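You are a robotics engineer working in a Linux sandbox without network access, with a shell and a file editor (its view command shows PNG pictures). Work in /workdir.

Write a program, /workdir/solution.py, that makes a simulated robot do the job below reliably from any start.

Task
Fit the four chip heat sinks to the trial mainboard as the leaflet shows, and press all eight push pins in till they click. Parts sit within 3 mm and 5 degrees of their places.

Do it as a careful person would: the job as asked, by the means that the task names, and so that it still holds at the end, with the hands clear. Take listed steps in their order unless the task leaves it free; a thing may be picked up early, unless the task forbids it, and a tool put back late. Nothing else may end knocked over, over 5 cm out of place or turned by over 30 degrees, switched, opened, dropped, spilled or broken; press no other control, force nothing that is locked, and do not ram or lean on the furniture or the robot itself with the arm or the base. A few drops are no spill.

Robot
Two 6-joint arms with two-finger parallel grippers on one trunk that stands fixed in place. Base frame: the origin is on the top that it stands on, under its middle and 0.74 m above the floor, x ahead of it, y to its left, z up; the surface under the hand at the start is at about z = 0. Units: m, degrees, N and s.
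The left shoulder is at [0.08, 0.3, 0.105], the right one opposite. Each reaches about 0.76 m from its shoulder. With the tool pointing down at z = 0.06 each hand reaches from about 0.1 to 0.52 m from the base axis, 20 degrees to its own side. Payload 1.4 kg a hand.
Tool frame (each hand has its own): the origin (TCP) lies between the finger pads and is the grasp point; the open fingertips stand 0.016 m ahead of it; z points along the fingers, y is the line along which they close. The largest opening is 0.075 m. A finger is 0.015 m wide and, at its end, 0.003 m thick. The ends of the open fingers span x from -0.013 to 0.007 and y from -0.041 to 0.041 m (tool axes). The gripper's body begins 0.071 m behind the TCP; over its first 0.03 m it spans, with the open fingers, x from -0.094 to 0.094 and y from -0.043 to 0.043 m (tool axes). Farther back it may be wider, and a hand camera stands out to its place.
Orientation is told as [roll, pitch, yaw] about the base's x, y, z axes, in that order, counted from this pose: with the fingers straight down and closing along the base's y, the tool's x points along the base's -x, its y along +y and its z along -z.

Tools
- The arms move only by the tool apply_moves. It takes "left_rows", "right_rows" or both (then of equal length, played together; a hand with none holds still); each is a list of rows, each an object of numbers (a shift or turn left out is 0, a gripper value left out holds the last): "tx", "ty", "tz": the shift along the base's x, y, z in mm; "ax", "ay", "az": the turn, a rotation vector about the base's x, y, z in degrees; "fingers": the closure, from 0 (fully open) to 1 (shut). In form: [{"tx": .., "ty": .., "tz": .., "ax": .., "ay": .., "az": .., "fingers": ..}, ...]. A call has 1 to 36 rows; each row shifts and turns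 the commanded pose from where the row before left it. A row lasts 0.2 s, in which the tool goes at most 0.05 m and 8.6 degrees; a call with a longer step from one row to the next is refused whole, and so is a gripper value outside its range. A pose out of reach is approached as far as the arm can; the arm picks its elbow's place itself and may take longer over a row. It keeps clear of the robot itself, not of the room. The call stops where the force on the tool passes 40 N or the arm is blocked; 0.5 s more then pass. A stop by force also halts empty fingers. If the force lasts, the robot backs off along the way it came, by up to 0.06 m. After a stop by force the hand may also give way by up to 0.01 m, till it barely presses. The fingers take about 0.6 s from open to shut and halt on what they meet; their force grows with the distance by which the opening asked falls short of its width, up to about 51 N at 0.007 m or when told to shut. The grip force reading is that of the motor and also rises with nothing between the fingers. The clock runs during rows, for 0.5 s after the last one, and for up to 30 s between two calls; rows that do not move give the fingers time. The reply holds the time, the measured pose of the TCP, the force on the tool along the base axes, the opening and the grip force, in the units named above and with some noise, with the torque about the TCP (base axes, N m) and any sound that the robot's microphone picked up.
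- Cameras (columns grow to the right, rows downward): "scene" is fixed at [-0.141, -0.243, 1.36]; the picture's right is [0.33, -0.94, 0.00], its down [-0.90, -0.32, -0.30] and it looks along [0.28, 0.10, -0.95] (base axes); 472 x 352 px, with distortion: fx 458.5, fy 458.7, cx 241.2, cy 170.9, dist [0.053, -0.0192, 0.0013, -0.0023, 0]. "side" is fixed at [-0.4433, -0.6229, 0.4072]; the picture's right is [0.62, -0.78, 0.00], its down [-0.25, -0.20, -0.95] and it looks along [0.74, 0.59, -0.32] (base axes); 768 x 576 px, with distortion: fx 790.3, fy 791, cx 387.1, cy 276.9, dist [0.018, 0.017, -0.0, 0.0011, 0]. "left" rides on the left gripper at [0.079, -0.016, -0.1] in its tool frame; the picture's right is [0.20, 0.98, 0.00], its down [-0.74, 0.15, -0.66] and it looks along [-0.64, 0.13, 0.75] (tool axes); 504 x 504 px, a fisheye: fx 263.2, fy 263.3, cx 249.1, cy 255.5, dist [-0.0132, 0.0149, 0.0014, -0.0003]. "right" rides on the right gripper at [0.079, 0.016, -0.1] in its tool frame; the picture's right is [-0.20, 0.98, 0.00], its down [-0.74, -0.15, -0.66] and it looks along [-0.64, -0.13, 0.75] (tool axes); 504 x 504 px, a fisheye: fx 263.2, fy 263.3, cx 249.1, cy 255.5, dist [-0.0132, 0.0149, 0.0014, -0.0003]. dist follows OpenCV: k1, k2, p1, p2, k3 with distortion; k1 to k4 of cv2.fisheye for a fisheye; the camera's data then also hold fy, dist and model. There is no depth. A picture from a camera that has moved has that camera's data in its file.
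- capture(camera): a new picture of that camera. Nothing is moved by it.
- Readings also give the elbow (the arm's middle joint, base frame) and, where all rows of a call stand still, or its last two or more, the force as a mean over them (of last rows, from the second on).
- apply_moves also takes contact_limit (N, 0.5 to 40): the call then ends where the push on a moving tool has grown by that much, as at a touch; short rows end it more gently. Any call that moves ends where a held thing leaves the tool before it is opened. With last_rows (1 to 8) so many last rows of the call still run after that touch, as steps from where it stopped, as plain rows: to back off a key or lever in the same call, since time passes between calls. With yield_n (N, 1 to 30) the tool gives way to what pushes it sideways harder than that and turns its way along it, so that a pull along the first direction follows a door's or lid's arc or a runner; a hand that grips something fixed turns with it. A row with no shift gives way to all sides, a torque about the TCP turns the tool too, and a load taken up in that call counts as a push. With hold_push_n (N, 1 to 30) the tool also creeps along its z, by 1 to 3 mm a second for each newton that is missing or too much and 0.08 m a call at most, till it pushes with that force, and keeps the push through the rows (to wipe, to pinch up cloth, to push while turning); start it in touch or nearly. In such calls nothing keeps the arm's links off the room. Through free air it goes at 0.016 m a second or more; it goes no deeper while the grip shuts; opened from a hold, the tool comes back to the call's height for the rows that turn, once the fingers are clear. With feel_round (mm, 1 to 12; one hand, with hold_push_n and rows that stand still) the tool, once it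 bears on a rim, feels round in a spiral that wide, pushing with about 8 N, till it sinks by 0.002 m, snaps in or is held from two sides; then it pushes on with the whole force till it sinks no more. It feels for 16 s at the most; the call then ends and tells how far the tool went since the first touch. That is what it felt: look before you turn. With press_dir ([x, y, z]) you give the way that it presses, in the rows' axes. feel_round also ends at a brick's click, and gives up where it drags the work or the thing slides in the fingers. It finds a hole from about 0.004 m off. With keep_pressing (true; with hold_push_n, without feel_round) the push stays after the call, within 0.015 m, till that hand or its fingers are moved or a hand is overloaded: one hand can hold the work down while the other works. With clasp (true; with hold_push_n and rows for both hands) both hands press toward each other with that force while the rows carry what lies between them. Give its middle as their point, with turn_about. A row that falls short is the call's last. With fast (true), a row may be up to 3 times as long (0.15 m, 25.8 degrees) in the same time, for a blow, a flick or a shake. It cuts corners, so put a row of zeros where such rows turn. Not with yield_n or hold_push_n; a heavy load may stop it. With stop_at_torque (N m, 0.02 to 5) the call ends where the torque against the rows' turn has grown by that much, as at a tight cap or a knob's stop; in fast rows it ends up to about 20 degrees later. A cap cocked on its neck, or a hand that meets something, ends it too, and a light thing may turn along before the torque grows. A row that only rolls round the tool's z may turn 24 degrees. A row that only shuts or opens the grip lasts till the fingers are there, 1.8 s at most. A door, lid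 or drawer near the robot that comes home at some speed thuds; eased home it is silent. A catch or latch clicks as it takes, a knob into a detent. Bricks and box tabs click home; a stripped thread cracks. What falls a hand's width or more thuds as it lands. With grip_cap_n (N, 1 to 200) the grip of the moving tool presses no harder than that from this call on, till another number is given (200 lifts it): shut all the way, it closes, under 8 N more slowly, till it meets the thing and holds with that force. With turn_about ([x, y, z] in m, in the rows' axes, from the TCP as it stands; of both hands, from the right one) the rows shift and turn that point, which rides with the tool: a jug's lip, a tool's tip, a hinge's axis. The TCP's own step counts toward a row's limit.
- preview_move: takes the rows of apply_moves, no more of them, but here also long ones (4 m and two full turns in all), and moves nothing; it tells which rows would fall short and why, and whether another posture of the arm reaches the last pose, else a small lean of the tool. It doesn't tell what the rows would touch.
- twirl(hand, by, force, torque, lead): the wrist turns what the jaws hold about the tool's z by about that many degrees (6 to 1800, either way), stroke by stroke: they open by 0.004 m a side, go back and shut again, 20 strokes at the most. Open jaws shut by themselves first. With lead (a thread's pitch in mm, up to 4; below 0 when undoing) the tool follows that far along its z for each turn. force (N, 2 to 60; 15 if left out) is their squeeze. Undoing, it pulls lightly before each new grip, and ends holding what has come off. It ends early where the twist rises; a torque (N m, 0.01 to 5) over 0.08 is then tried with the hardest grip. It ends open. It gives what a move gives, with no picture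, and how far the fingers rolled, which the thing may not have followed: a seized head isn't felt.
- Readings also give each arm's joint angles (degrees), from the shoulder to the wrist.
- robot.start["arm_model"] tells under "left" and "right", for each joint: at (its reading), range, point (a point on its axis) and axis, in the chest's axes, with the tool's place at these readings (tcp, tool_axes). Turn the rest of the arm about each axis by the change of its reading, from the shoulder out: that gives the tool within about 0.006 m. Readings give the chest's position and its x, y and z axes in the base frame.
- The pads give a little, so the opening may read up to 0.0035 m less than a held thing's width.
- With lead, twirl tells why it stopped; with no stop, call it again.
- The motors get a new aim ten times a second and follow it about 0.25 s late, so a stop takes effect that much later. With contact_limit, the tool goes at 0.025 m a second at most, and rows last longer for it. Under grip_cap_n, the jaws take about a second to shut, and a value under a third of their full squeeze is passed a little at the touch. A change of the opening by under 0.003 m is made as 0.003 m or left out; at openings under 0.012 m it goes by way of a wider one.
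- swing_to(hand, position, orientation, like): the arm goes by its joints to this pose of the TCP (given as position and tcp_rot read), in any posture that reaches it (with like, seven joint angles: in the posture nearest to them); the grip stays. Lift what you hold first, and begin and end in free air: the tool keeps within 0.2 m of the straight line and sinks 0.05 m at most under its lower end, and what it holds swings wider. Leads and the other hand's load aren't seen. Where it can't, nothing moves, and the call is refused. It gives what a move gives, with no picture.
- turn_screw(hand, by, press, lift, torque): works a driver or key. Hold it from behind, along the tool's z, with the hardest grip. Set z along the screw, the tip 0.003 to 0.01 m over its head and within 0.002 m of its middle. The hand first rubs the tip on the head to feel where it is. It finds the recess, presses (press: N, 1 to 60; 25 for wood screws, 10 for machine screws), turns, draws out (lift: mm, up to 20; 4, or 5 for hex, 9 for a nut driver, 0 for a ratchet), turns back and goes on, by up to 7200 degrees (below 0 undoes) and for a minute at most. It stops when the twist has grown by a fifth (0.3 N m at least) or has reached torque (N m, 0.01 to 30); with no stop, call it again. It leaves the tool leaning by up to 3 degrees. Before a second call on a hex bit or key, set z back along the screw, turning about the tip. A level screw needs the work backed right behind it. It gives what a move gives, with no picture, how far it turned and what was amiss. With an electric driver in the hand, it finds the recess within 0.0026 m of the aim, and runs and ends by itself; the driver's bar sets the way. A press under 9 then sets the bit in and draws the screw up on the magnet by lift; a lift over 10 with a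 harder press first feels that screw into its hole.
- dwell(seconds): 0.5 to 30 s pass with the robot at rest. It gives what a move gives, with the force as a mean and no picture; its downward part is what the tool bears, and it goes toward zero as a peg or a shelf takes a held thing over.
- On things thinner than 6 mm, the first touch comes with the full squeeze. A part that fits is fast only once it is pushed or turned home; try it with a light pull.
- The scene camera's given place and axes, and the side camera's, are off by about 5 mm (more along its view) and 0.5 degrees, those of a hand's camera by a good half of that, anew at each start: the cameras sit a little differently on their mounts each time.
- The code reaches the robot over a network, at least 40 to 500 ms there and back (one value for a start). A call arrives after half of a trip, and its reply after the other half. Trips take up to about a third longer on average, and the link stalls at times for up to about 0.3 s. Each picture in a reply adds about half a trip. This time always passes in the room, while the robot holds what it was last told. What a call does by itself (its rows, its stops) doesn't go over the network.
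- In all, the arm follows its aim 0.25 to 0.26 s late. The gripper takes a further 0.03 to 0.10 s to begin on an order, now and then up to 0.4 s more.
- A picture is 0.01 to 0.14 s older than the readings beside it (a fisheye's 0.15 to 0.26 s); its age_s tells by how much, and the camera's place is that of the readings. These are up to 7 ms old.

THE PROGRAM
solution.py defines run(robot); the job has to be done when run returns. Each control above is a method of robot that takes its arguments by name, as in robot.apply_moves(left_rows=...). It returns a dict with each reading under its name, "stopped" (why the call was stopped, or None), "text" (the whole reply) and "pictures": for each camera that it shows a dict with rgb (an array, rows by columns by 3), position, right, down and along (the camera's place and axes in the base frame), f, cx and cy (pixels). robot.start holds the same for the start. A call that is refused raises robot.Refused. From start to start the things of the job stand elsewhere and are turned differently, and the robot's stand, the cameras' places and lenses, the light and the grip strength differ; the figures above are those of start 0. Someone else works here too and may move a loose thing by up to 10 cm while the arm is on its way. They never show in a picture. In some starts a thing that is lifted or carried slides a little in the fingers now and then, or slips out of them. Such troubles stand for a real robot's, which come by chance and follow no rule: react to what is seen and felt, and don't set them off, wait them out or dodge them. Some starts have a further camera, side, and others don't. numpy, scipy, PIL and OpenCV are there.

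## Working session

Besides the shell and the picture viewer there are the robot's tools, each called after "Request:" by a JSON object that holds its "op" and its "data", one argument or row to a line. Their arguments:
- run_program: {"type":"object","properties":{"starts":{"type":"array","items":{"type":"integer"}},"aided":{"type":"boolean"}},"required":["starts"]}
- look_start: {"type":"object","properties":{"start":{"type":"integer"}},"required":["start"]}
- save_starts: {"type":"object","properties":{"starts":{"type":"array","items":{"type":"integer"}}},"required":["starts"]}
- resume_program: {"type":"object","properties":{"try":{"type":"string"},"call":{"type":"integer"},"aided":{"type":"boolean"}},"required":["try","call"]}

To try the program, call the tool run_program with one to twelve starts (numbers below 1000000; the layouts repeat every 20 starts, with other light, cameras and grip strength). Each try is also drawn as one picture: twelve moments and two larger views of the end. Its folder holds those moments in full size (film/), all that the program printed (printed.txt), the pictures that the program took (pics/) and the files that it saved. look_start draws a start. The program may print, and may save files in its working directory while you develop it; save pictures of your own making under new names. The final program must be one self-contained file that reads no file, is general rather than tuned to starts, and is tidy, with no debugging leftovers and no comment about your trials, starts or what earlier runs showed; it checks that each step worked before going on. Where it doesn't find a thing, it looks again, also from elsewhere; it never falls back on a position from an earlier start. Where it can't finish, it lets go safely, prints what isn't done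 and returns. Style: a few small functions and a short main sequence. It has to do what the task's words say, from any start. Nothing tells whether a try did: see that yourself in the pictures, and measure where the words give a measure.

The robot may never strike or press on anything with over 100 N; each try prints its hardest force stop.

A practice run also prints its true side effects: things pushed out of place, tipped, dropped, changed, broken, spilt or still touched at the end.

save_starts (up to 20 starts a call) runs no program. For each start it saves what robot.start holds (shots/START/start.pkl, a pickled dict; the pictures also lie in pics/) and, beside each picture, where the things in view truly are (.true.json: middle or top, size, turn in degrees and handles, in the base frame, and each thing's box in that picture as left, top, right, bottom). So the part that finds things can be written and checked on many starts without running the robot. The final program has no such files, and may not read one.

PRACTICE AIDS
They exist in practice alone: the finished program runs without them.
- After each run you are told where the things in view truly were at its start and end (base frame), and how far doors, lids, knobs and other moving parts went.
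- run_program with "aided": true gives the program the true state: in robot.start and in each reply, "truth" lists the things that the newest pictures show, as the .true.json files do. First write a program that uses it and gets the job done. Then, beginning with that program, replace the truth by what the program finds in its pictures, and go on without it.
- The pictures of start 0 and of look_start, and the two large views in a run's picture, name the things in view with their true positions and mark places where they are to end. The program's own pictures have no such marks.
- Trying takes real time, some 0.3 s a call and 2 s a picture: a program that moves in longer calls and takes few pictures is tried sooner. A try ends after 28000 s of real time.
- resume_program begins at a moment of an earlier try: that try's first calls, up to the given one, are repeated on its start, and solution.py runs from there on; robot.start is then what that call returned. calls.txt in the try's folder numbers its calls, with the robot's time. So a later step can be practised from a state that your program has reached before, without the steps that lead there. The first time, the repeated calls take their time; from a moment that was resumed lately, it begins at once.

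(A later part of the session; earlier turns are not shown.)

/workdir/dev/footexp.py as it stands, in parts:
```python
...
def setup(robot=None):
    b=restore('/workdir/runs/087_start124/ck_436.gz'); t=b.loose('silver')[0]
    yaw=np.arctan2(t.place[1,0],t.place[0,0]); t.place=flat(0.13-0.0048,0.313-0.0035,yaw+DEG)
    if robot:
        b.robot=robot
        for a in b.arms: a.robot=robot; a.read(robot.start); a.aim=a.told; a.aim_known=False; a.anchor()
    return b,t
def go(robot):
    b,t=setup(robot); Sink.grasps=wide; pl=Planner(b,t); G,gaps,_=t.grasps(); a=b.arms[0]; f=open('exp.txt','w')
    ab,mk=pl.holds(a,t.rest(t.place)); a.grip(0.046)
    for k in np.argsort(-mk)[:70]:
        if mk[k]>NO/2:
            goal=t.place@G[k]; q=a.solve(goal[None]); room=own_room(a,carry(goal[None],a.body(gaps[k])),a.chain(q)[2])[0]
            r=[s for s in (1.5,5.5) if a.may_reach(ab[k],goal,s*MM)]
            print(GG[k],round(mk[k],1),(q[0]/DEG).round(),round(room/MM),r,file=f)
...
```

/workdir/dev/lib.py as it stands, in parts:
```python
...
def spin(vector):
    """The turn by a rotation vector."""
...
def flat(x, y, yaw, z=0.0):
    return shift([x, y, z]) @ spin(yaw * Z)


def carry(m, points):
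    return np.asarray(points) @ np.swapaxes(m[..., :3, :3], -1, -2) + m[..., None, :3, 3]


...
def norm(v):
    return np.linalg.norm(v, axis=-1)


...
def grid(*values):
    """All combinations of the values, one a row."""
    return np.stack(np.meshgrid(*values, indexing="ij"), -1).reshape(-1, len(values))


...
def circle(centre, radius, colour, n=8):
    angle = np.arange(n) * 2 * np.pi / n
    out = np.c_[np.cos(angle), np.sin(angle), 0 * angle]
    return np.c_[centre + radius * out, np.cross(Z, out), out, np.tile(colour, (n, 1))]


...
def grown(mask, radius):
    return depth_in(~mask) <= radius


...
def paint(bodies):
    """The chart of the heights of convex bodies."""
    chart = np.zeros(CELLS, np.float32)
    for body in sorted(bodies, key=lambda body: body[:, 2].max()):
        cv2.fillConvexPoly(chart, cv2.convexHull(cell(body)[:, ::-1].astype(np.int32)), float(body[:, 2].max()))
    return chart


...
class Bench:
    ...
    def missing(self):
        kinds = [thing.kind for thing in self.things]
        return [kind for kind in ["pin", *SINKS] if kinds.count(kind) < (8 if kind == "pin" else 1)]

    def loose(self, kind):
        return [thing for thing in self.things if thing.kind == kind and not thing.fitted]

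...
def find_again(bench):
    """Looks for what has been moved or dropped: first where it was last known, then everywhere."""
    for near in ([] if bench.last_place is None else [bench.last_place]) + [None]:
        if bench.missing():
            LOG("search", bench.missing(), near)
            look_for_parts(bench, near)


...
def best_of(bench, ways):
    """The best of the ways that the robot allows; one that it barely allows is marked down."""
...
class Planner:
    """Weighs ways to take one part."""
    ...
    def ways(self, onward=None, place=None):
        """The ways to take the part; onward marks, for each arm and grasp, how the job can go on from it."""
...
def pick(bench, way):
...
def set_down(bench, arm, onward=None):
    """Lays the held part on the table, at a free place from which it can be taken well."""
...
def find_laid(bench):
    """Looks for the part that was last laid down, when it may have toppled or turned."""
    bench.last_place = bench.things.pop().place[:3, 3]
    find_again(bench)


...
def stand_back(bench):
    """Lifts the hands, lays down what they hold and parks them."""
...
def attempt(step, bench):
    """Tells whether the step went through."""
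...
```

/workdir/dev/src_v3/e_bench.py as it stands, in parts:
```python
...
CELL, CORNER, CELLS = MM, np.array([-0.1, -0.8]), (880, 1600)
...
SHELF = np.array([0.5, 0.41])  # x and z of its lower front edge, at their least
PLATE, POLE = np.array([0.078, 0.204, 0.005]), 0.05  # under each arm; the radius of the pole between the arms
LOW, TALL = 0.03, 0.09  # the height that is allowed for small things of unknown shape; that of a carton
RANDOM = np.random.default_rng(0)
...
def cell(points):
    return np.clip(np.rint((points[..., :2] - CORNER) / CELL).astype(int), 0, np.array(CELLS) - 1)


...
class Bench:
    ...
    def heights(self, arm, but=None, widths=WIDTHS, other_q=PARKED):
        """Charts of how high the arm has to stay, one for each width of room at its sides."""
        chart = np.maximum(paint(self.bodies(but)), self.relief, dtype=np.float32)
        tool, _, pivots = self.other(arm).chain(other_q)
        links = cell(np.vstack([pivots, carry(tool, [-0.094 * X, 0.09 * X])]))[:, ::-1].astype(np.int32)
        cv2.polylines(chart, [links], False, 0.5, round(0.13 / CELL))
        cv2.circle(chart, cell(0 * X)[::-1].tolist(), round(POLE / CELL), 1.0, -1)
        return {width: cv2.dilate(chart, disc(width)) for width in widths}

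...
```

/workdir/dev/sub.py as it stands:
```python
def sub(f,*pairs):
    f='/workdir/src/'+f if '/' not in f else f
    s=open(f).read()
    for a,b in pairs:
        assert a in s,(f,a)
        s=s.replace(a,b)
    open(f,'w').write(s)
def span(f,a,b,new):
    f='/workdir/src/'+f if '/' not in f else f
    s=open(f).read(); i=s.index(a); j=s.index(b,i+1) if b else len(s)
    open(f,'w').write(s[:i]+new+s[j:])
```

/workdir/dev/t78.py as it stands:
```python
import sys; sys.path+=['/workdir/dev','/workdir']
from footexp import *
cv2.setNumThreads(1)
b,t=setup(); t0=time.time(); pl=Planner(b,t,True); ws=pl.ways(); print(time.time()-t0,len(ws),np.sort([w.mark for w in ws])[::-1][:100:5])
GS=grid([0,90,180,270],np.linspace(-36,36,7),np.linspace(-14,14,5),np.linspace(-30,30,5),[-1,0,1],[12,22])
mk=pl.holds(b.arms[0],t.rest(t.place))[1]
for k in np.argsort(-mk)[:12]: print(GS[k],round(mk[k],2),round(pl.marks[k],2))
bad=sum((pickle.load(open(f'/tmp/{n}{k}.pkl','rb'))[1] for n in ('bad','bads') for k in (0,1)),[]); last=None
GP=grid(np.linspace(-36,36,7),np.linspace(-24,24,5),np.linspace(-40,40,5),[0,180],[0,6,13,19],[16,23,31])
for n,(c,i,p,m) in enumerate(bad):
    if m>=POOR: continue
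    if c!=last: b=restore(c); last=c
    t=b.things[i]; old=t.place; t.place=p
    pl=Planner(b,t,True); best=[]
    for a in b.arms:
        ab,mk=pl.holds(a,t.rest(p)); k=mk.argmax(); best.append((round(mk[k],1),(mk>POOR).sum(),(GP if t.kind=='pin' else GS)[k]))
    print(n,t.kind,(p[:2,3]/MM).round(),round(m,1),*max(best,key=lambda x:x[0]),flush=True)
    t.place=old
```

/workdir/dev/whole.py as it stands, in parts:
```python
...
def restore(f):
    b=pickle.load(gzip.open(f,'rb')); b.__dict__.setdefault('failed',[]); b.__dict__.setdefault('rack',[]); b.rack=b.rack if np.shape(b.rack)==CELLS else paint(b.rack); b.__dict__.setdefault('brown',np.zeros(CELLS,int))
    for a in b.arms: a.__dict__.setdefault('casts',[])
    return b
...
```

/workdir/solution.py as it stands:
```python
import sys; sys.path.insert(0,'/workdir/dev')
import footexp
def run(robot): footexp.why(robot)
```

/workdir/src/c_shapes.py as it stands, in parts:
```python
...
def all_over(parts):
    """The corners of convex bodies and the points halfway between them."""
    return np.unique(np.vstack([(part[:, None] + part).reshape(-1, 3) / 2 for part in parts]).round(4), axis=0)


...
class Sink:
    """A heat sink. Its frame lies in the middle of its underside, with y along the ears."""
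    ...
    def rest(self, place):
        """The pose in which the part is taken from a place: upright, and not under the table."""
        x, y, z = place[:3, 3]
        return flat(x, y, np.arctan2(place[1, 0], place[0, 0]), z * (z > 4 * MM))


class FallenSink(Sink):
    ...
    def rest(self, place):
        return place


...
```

View /tmp/m.png

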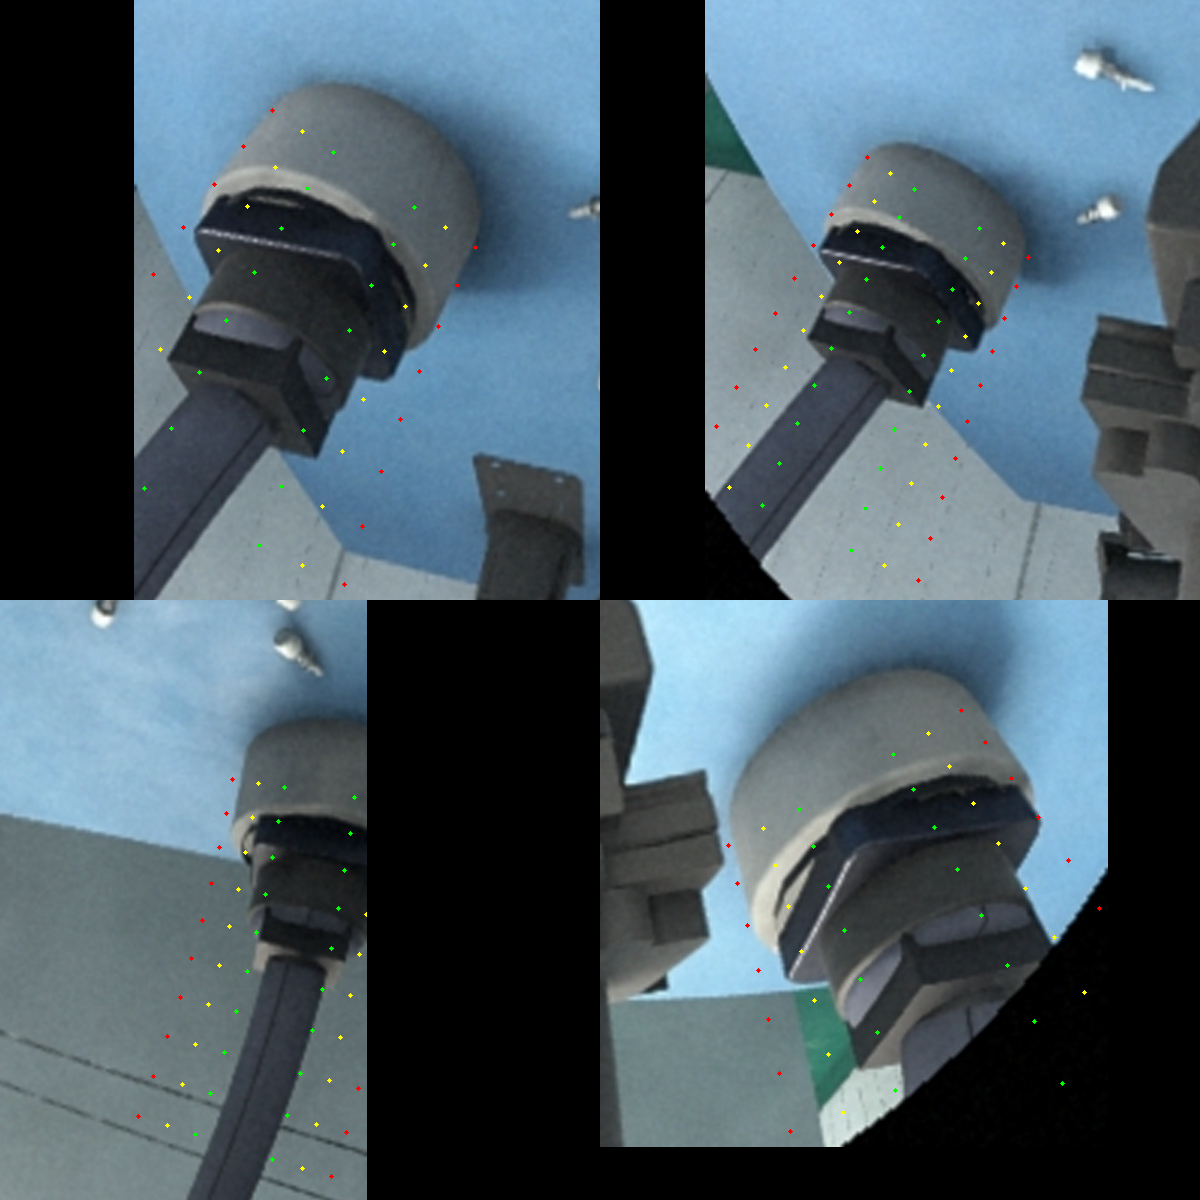

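```bash
cd /workdir && python - <<'EOF'
import sys; sys.path.insert(0,'dev')
from sub import *
sub('e_bench.py',
('''PLATE, POLE = np.array([0.078, 0.204, 0.005]), 0.05  # under each arm; the radius of the pole between the arms
''','''PLATE = np.array([0.078, 0.204, 0.005])  # under each arm
POLE = (0, 0.05, 0.068), (-0.012, 0.048, 1)  # x, radius and height of the foot and the mast between the arms
'''),
('''        cv2.circle(chart, cell(0 * X)[::-1].tolist(), round(POLE / CELL), 1.0, -1)
''','''        for x, radius, height in POLE:
            cv2.circle(chart, cell(x * X)[::-1].tolist(), round(radius / CELL), height, -1)
'''))
EOF
./build.sh; sed -i 's/    if m>=POOR: continue/    if m>=POOR or norm(p[:2,3])>0.12: continue/; s/    pl=Planner(b,t,True); best=\[\]/    m=max([w.mark for w in Planner(b,t).ways()]+[NO]); pl=Planner(b,t,True); best=[]/' dev/t78.py; python dev/t78.py | tail -n +14
```

```text
3 pin [66.  6.] -99.0 0.9 47 [  0.   0. -40. 180.  19.  31.]
4 pin [66. 30.] -3.4 1.9 62 [  0.   0. -40. 180.   6.  31.]
5 pin [56. 16.] -99.0 0.9 17 [  0.   0. -40. 180.  19.  31.]
20 pin [62. -9.] -1.7 0.8 34 [  0. -12.   0. 180.   6.  16.]
21 pin [55. 41.] -0.1 0.4 32 [-12. -12.  20. 180.   0.  23.]
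24 pin [ 42. -44.] -99.0 1.9 29 [-12.   0.  20. 180.  13.  23.]
25 pin [ 56. -39.] 0.6 -0.5 14 [  0.  12. -40. 180.   6.  23.]
26 pin [ 62. -11.] 0.2 -1.1 4 [ 12.  24.   0. 180.   0.  16.]
30 pin [ 55. -50.] -0.1 3.0 76 [  0.   0.  20. 180.  13.  31.]
31 pin [ 48. -62.] 0.5 3.0 70 [  0.   0.  20. 180.   6.  31.]
34 pin [ 37. -60.] 0.1 -1.1 4 [  0. -12. -20. 180.   6.  23.]
35 pin [65. 41.] -1.1 3.4 40 [36.  0.  0.  0.  0. 31.]
36 pin [81. 24.] 2.9 3.0 68 [36.  0.  0.  0.  0. 23.]
39 silver [ 98. -23.] 2.8 3.2 327 [270. -12.   0.   0.   0.  22.]
41 blue [92. 18.] 3.2 3.1 381 [270. -24.   0.   0.   0.  12.]
42 gold [25. 94.] 2.3 2.8 127 [  0. -24.   0.   0.   1.  12.]
43 gold [67. 38.] 2.4 2.9 84 [270. -12.   0.   0.   1.  12.]
```

```bash
cd /workdir && cat >> dev/footexp.py <<'EOF'
import whole
def finish(robot,pins=False):
    b,t=setup(robot); b.things.remove(t); b.last_place=t.place[:3,3]
    whole.restore=lambda f: b
    if not pins:
        def stop(b): raise SystemError
        lib.open_holes=stop
    whole.go(robot,'x',597)
EOF
sed -i 's/footexp.why/footexp.finish/' solution.py
```

```text
(no output)
```

Request:
{"op": "resume_program", "data": {
  "try": "086_start124",
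  "call": 597,
  "aided": true
}}

```text
start 124: the program ran to its end; ended at 1387 s after 216 calls; force stops 0; side effects: none; picture: runs/091_start124/film.png
truly, at the start (base frame, m): chip heat sink middle [0.288, 0.386, 0.013], turned 11.0 degrees; chip heat sink middle [0.459, 0.434, 0.009], turned 40.0 degrees; chip heat sink middle [0.121, 0.43, 0.012], turned 137.0 degrees; chip heat sink middle [0.145, 0.236, 0.008], turned -101.0 degrees; push pin middle [0.299, -0.193, 0.005], turned -110.0 degrees; push pin middle [0.359, -0.085, 0.004], turned -16.0 degrees; push pin middle [0.118, -0.095, 0.004], turned -105.0 degrees; push pin middle [0.292, 0.012, 0.01], turned -97.0 degrees; push pin middle [0.432, 0.038, 0.004], turned -136.0 degrees; push pin middle [0.129, 0.103, 0.004], turned -31.0 degrees; push pin middle [0.099, 0.019, 0.004], turned -144.0 degrees; push pin middle [0.145, 0.033, 0.004], turned 53.0 degrees; carton middle [0.43, -0.355, 0.045], turned 0.0 degrees; trial mainboard leaflet middle [0.563, 0.06, 0.133], turned -91.0 degrees; carton middle [0.43, 0.675, 0.045], turned 0.0 degrees; carton middle [0.557, -0.45, 0.51], turned -90.0 degrees
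truly, at the end (base frame, m): chip heat sink middle [0.35, 0.208, 0.026], turned -90.0 degrees; chip heat sink middle [0.352, 0.09, 0.022], turned -90.0 degrees; chip heat sink middle [0.268, 0.214, 0.025], turned 90.0 degrees; chip heat sink middle [0.27, 0.096, 0.021], turned -90.0 degrees; push pin middle [0.359, -0.085, 0.004], turned -16.0 degrees; push pin middle [0.118, -0.095, 0.004], turned -105.0 degrees; push pin middle [0.195, -0.038, 0.004], turned 123.0 degrees; push pin middle [0.432, 0.038, 0.004], turned -136.0 degrees; push pin middle [0.129, 0.103, 0.004], turned -31.0 degrees; push pin middle [0.099, 0.019, 0.004], turned -144.0 degrees; push pin middle [0.145, 0.033, 0.004], turned 53.0 degrees; trial mainboard leaflet middle [0.563, 0.06, 0.133], turned -91.0 degrees; carton middle [0.43, -0.355, 0.045], turned 0.0 degrees
1 troubles; ~~~~~~~~~^^^^^^^
  File "/workdir/dev/footexp.py", line 41, in stop
    def stop(b): raise SystemError
                 ^^^^^^^^^^^^^^^^^
SystemError
```

```bash
cd /workdir && grep -v -E "anchor|^==" runs/091_start124/log.txt | cut -c1-170 | head -90
```

```text
search ['silver'] [0.13 0.31 0.  ]
found silver 0.422 [125.82 309.24   2.74] [-0.    0.01  1.  ]
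  barred -0.513
  barred -0.813
  barred 0.788
  barred 0.366
  barred 0.144
  barred -0.316
  barred -0.624
  barred 0.908
  barred 0.876
  barred 0.844
  barred 0.793
  barred 0.728
  barred 0.708
  barred 0.519
  barred 0.458
  barred 0.315
  barred 0.301
  barred 0.296
  barred 0.247
  barred 0.189
  barred 0.071
  barred 0.031
  barred -0.007
  barred -0.052
  barred -0.131
  barred -0.16
  barred -0.18
  barred -0.199
  barred -0.203
  barred -0.282
  barred -0.786
  barred -0.879
  barred -0.987
  barred -1.15
  barred -1.156
  barred -1.335
  barred -1.355
  barred -1.397
  barred -1.483
  barred -1.534
  barred -1.819
  barred -1.863
  barred -2.034
  barred -2.131
  barred -2.141
  barred -2.422
  barred -2.74
pick silver left 112 -2.835 [125.82 309.24   1.5 ]
  spot 0.849 0.616 [ 0.9  -0.72  0.03  0.18  0.26  0.42]
  down [-0.37  0.38 -0.34] [-0.5, -0.7, 3.6]
  held 0.0 [ 0.45  3.02 27.75]
TROUBLE the left hand does not hold the silver part
search ['silver'] [0.14 0.31 0.05]
found silver 0.519 [109.65 277.96   0.71] [ 0. -0.  1.]
  barred 0.61
  barred 0.568
  barred 0.561
  barred 0.34
  barred -0.186
pick silver left 10 -0.932 [109.65 277.96   0.71]
  spot 0.767 0.453 [-0.27  0.11  0.59 -0.    0.   -0.14]
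  down [ 0.78  0.32 -0.03] [0.9, -0.2, 3.7]
  held 0.058 [ 3.45  1.16 27.73]
set down 3.525 [275. 350.   0.]
cut short
  down [1.21 0.27 3.26] [0.2, 1.0, 4.9]
  down [ 1.17 -0.45  2.7 ] [-1.7, -0.5, 5.5]
  down [ 1.15 -0.92  2.34] [0.3, 1.0, 4.4]
search ['silver'] [0.28 0.35 0.  ]
found silver 0.455 [278.04 351.     1.12] [ 0. -0.  1.]
pick silver left 186 3.435 [278.04 351.     1.12]
  spot 0.914 0.426 [ 0.81  0.24 -0.51 -0.12  0.01 -0.2 ]
  down [-0.37 -0.24 -0.17] [1.1, 0.2, 1.1]
  held 0.033 [-0.19  0.   20.39]
seat [  3.7 -99. ]
  in hand 0.788 [-0.48  0.1  -0.04 -0.05 -0.57  0.07]
  board 0.717 [ 0.48 -0.22  0.18 -0.04 -0.09  0.03]
  lined True [-0.3   0.26  8.3 ]
  lowered [-0.08 -1.31 -0.66] [0.9, -0.7, 6.7]
  board 0.794 [-0.45  0.03  0.25  0.03  0.12 -0.01]
  seated 0.79 [ 0.12 -0.43  0.34  0.01  0.01  0.1 ]
Traceback (most recent call last):
  File "/workdir/dev/whole.py", line 28, in go
    try: lib.run(robot)
         ~~~~~~~^^^^^^^
  File "/workdir/dev/lib.py", line 1896, in run
    attempt(do_job, bench)
    ~~~~~~~^^^^^^^^^^^^^^^
```

```bash
cd /workdir && cat >> dev/footexp.py <<'EOF'
def cover(robot):
    b,t=setup(robot); b.things=[x for x in b.things if x.fitted]; rng=np.random.default_rng(1); f=open('exp.txt','w')
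    b.relief[grown(paint(carry(restore('/workdir/runs/087_start124/ck_436.gz').loose('silver')[0].place,t.parts))>0,0.0)]*=1
    n=[0]; may=Arm.may_reach
    def count(*a): n[0]+=1; return may(*a)
    Arm.may_reach=count
    for where,kind in [('pole','pin')]*14+[('pole','sink')]*10+[('foot','pin')]*14+[('foot','sink')]*14:
        t=Pin() if kind=='pin' else Sink(rng.choice(list(SINKS)))
        while True:
            c=np.zeros(2) if where=='pole' else b.arms[rng.integers(2)].pivots[0,:2]
            a=rng.uniform(-1.3,1.3); p=c+rng.uniform(0.05,0.09 if kind=='pin' else 0.105)*np.array([np.cos(a),np.sin(a)])
            t.place=flat(*p,rng.uniform(0,6.28))
            if kind=='pin': t.place=t.rest(t.place@spin(97*DEG*X))
            pts=carry(t.place,all_over(t.parts))
            if at(b.relief,pts).max()==0 and norm(pts[:,:2]).min()>0.051: break
        b.things.append(t); n[0]=0
        m=best_of(b,Planner(b,t).ways()).mark; m2=None
        if m<POOR: m2=round(best_of(b,Planner(b,t,True).ways()).mark,1)
        print(where,t.kind,(p/MM).round(),round(norm(p-c)/MM),round(m,1),m2,n[0],file=f,flush=True); b.things.pop()
EOF
sed -i 's/footexp.finish/footexp.cover/' solution.py
```

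```text
(no output)
```

Request:
{"op": "resume_program", "data": {
  "try": "086_start124",
  "call": 597,
  "aided": true
}}

```text
start 124: the program ran to its end; ended at 1436 s after 529 calls; force stops 0; side effects: none; picture: runs/092_start124/film.png
truly, at the start (base frame, m): chip heat sink middle [0.288, 0.386, 0.013], turned 11.0 degrees; chip heat sink middle [0.459, 0.434, 0.009], turned 40.0 degrees; chip heat sink middle [0.121, 0.43, 0.012], turned 137.0 degrees; chip heat sink middle [0.145, 0.236, 0.008], turned -101.0 degrees; push pin middle [0.299, -0.193, 0.005], turned -110.0 degrees; push pin middle [0.359, -0.085, 0.004], turned -16.0 degrees; push pin middle [0.118, -0.095, 0.004], turned -105.0 degrees; push pin middle [0.292, 0.012, 0.01], turned -97.0 degrees; push pin middle [0.432, 0.038, 0.004], turned -136.0 degrees; push pin middle [0.129, 0.103, 0.004], turned -31.0 degrees; push pin middle [0.099, 0.019, 0.004], turned -144.0 degrees; push pin middle [0.145, 0.033, 0.004], turned 53.0 degrees; carton middle [0.43, -0.355, 0.045], turned 0.0 degrees; trial mainboard leaflet middle [0.563, 0.06, 0.133], turned -91.0 degrees; carton middle [0.43, 0.675, 0.045], turned 0.0 degrees; carton middle [0.557, -0.45, 0.51], turned -90.0 degrees
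truly, at the end (base frame, m): chip heat sink middle [0.35, 0.208, 0.026], turned -90.0 degrees; chip heat sink middle [0.352, 0.09, 0.022], turned -90.0 degrees; chip heat sink middle [0.268, 0.214, 0.025], turned 90.0 degrees; chip heat sink middle [0.13, 0.313, 0.008], turned -100.0 degrees; push pin middle [0.359, -0.085, 0.004], turned -16.0 degrees; push pin middle [0.118, -0.095, 0.004], turned -105.0 degrees; push pin middle [0.195, -0.038, 0.004], turned 123.0 degrees; push pin middle [0.432, 0.038, 0.004], turned -136.0 degrees; push pin middle [0.129, 0.103, 0.004], turned -31.0 degrees; push pin middle [0.099, 0.019, 0.004], turned -144.0 degrees; push pin middle [0.145, 0.033, 0.004], turned 53.0 degrees; carton middle [0.43, 0.675, 0.045], turned 0.0 degrees; carton middle [0.43, -0.355, 0.045], turned 0.0 degrees
```

```bash
cd /workdir && cat runs/092_start124/exp.txt
```

```text
pole pin [88.  3.] 88 3.3 None 1
pole pin [25. 57.] 62 -99.0 -1.0 1
pole pin [44. 50.] 66 -99.0 -2.5 3
pole pin [ 27. -75.] 80 -99.0 -99.0 0
pole pin [ 74. -35.] 82 3.2 None 3
pole pin [ 58. -38.] 69 0.1 None 1
pole pin [29. 74.] 79 1.0 None 1
pole pin [ 32. -69.] 76 -0.7 None 1
pole pin [ 50. -66.] 83 0.5 None 1
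pole pin [50. 69.] 85 1.3 None 1
pole pin [70. 45.] 83 2.7 None 1
pole pin [ 56. -51.] 76 2.9 None 1
pole pin [35. 57.] 67 -99.0 -2.8 15
pole pin [ 25. -73.] 77 0.0 None 3
pole silver [46. 73.] 86 3.4 None 1
pole silver [ 40. -87.] 95 2.0 None 1
pole black [ 96. -17.] 98 3.3 None 1
pole gold [ 74. -74.] 105 3.7 None 1
pole black [ 85. -18.] 87 2.9 None 1
pole gold [94. 21.] 96 3.4 None 1
pole blue [ 72. -38.] 82 2.9 None 1
pole gold [71. 61.] 94 3.5 None 1
pole blue [41. 78.] 88 3.1 None 1
pole blue [ 45. -64.] 78 2.0 None 4
foot pin [ 114. -254.] 71 -0.8 None 9
foot pin [122. 303.] 62 -2.6 None 5
foot pin [ 131. -327.] 76 -2.5 None 31
foot pin [111. 300.] 51 -99.0 -99.0 0
foot pin [ 123. -359.] 86 -0.7 None 7
foot pin [138. 256.] 90 1.0 None 5
foot pin [139. 322.] 82 0.5 None 5
foot pin [ 135. -328.] 80 0.4 None 5
foot pin [125. 277.] 69 -99.0 -99.0 14
foot pin [114. 252.] 72 -99.0 -2.5 45
foot pin [ 141. -277.] 84 -0.5 None 5
foot pin [ 113. -356.] 77 -99.0 -99.0 20
foot pin [116. 232.] 88 -0.5 None 7
foot pin [ 107. -363.] 79 -99.0 -1.2 23
foot blue [134. 307.] 75 -99.0 0.9 37
foot gold [137. 332.] 83 -1.0 None 10
foot black [158. 290.] 99 1.9 None 1
foot blue [ 139. -272.] 84 -99.0 1.5 55
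foot black [145. 265.] 92 2.0 None 1
foot blue [127. 256.] 80 1.4 None 3
foot silver [140. 284.] 82 -99.0 1.2 10
foot gold [144. 245.] 100 2.1 None 1
foot blue [ 144. -313.] 85 -0.7 None 24
foot gold [ 140. -325.] 84 -99.0 0.3 41
foot blue [145. 295.] 85 2.1 None 1
foot silver [ 127. -318.] 69 -99.0 -0.1 25
foot silver [ 128. -257.] 81 1.5 None 1
foot black [135. 271.] 80 -99.0 1.4 5
```

```bash
cd /workdir && grep -n "^== fit_pin" runs/087_start124/log.txt | head -3; grep -n "^== fit_sink black" runs/087_start124/log.txt | head -2; cat >> dev/footexp.py <<'EOF'
def hook(robot,run,call):
    robot=Tap(robot); robot.n=call; b=restore(f'/workdir/runs/{run}/ck_{call}.gz'); b.robot=robot
    for a in b.arms: a.robot=robot
    return robot,b
def tries(b,step):
    try: step(); return True
    except Trouble as e: LOG('TROUBLE',e); any(attempt(s,b) for s in (stand_back,stand_back,let_down)); find_again(b); return False
GS=grid([0,90,180,270],np.linspace(-36,36,7),np.linspace(-14,14,5),np.linspace(-30,30,5),[-1,0,1],[12,22])
GP=grid(np.linspace(-36,36,7),np.linspace(-24,24,5),np.linspace(-40,40,5),[0,180],[0,6,13,19],[16,23,31])
def odd(robot,run,call,kinds):
    """Makeshift grasps chosen at random, in the open."""
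    robot,b=hook(robot,run,call); rng=np.random.default_rng(2); f=open('exp.txt','w'); lib.print=lambda *a,**k: print(*a,**k) if 'file' in k else None
    for kind in kinds:
        if not b.loose(kind): find_again(b)
        if not b.loose(kind): continue
        t=rng.choice(b.loose(kind)); pl=Planner(b,t,True); ws=[w for w in pl.ways() if w.mark>-1.5]
        w=best_of(b,[ws[k] for k in rng.choice(len(ws),1)])
        if w.mark<POOR: continue
        k=np.abs(pl.grasps-w.grasp).sum((1,2))+np.abs(pl.gaps-w.gap); info=[]
        def step():
            pick(b,w); info.append(w.arm.gap); set_down(b,w.arm); find_laid(b)
        ok=tries(b,step); print(kind,(GP if kind=='pin' else GS)[k.argmin()],round(w.mark,1),ok,info,b.missing(),file=f,flush=True)
    stand_back(b)
EOF
cat > solution.py <<'EOF'
import sys; sys.path.insert(0,'/workdir/dev')
import footexp
def run(robot): footexp.odd(robot,'087_start124',CALL,['pin']*14+['black','gold','blue','silver']*3)
EOF
ls runs/087_start124 | grep ck_ | sort -t_ -k2 -n | head -4
```

```text
116:== fit_pin call 519 cpu 114
131:== fit_pin call 564 cpu 124
147:== fit_pin call 616 cpu 132
39:== fit_sink black call 330 cpu 99
ck_124.gz
ck_308.gz
ck_330.gz
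ck_376.gz
```

```bash
cd /workdir && sed -i 's/CALL/330/' solution.py; sed -n 30,40p runs/087_start124/log.txt | cut -c1-150
```

```text
pick pin right 34 1.494 [281.22   0.41   6.05]
  spot 0.97 0.505 [-1.74  0.67 -0.54 -1.34 -1.7  -1.71]
  down [0.72 0.54 1.81] [0.5, 0.0, 3.5]
  down [0.55 0.76 1.53] [1.7, 0.9, 4.0]
  down [0.63 0.84 1.37] [1.4, 0.7, 5.1]
  held 0.008 [-1.01  0.   13.38]
set down 3.3 [205.   -35.     5.29]
  down [-0.02 -0.02  1.43] [0.4, 2.0, 3.7]
  down [ 0.11 -0.2   1.21] [0.6, 2.6, 4.4]
== fit_sink black call 330 cpu 99
pick black left 186 3.444 [285.04 382.24  -0.65]
```

Request:
{"op": "resume_program", "data": {
  "try": "087_start124",
  "call": 330,
  "aided": true
}}

```text
start 124: the program ran to its end; ended at 3874 s after 1364 calls; force stops 0; side effects: none; picture: runs/093_start124/film.png
truly, at the start (base frame, m): chip heat sink middle [0.288, 0.386, 0.013], turned 11.0 degrees; chip heat sink middle [0.459, 0.434, 0.009], turned 40.0 degrees; chip heat sink middle [0.121, 0.43, 0.012], turned 137.0 degrees; chip heat sink middle [0.145, 0.236, 0.008], turned -101.0 degrees; push pin middle [0.299, -0.193, 0.005], turned -110.0 degrees; push pin middle [0.359, -0.085, 0.004], turned -16.0 degrees; push pin middle [0.118, -0.095, 0.004], turned -105.0 degrees; push pin middle [0.292, 0.012, 0.01], turned -97.0 degrees; push pin middle [0.432, 0.038, 0.004], turned -136.0 degrees; push pin middle [0.129, 0.103, 0.004], turned -31.0 degrees; push pin middle [0.099, 0.019, 0.004], turned -144.0 degrees; push pin middle [0.145, 0.033, 0.004], turned 53.0 degrees; carton middle [0.43, -0.355, 0.045], turned 0.0 degrees; trial mainboard leaflet middle [0.563, 0.06, 0.133], turned -91.0 degrees; carton middle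 [0.43, 0.675, 0.045], turned 0.0 degrees; carton middle [0.557, -0.45, 0.51], turned -90.0 degrees
truly, at the end (base frame, m): chip heat sink middle [0.386, -0.172, 0.013], turned -110.0 degrees; chip heat sink middle [0.278, 0.353, 0.009], turned -120.0 degrees; chip heat sink middle [0.235, 0.423, 0.012], turned 89.0 degrees; chip heat sink middle [0.388, 0.351, 0.008], turned 105.0 degrees; push pin middle [0.426, -0.079, 0.004], turned -12.0 degrees; push pin middle [0.394, -0.024, 0.004], turned 103.0 degrees; push pin middle [0.104, 0.015, 0.004], turned 158.0 degrees; push pin middle [0.203, -0.021, 0.004], turned -166.0 degrees; push pin middle [0.432, 0.038, 0.004], turned -136.0 degrees; push pin middle [0.128, -0.068, 0.004], turned -86.0 degrees; push pin middle [0.197, -0.1, 0.004], turned 70.0 degrees; push pin middle [0.147, 0.041, 0.004], turned 69.0 degrees; carton middle [0.43, 0.675, 0.045], turned 0.0 degrees; carton middle [0.43, -0.355, 0.045], turned 0.0 degrees; carton middle [0.43, 0.905, 0.045], turned 0.0 degrees
```

```bash
cd /workdir && cat runs/093_start124/exp.txt; grep TROUBLE runs/093_start124/log.txt
```

```text
pin [ 24. -24. -40. 180.   6.  23.] -1.4 True [0.0084] []
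pin [12.  0.  0.  0.  0. 23.] 1.4 True [0.0086] []
pin [  0. -12.  40. 180.   6.  31.] 1.8 True [0.0084] []
pin [-36.   0.   0.   0.   6.  16.] 2.3 False [] []
pin [-12.   0. -20. 180.  13.  31.] 0.5 False [0.0063] []
pin [  0.   0. -40. 180.   6.  23.] -1.1 True [0.0086] []
pin [-12.   0.   0.   0.   6.  31.] 0.2 True [0.0084] []
pin [-12.   0. -20.   0.   0.  23.] -1.0 True [0.0084] []
pin [  0.   0. -20.   0.   0.  23.] 2.3 True [0.0086] []
pin [  0. -12.  20.   0.  13.  23.] 0.7 False [0.0063] []
pin [  0.  12. -40. 180.   6.  23.] -1.1 True [0.0084] []
pin [ 0. 12.  0.  0.  6. 31.] -0.6 True [0.0084] []
pin [12. 12.  0.  0.  0. 23.] 2.8 True [0.0084] []
pin [ 12. -12. -20. 180.   6.  23.] 0.9 False [0.0084] []
black [270.  36. -14.   0.  -1.  22.] 0.7 False [0.0504] []
gold [180.  24.  14. -15.   0.  22.] 0.3 True [0.0399] []
silver [180. -24.   0.   0.   0.  12.] -1.5 True [0.0569] []
black [270.  36.  -7. -15.   0.  22.] 1.3 True [0.0493] []
gold [270.  36.   0. -15.  -1.  12.] 1.1 True [0.0393] []
blue [270. -12.  -7.  15.  -1.  22.] 0.4 True [0.0353] []
silver [270.  12. -14.   0.  -1.  22.] 0.7 True [0.0334] []
black [ 0. 24.  7. 15. -1. 12.] 1.5 True [0.0502] []
gold [90.  0.  0.  0.  0. 22.] 2.8 True [0.0391] []
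blue [  0. -24.   7.  30.   0.  22.] 1.4 True [0.0355] []
silver [ 90. -36.   7.  15.   1.  12.] 0.4 True [0.0332] []
TROUBLE the left arm cannot go straight there
TROUBLE the left arm was stopped on its way
TROUBLE the left arm was stopped on its way
TROUBLE the left arm was stopped on its way
TROUBLE the right arm was stopped on its way
```

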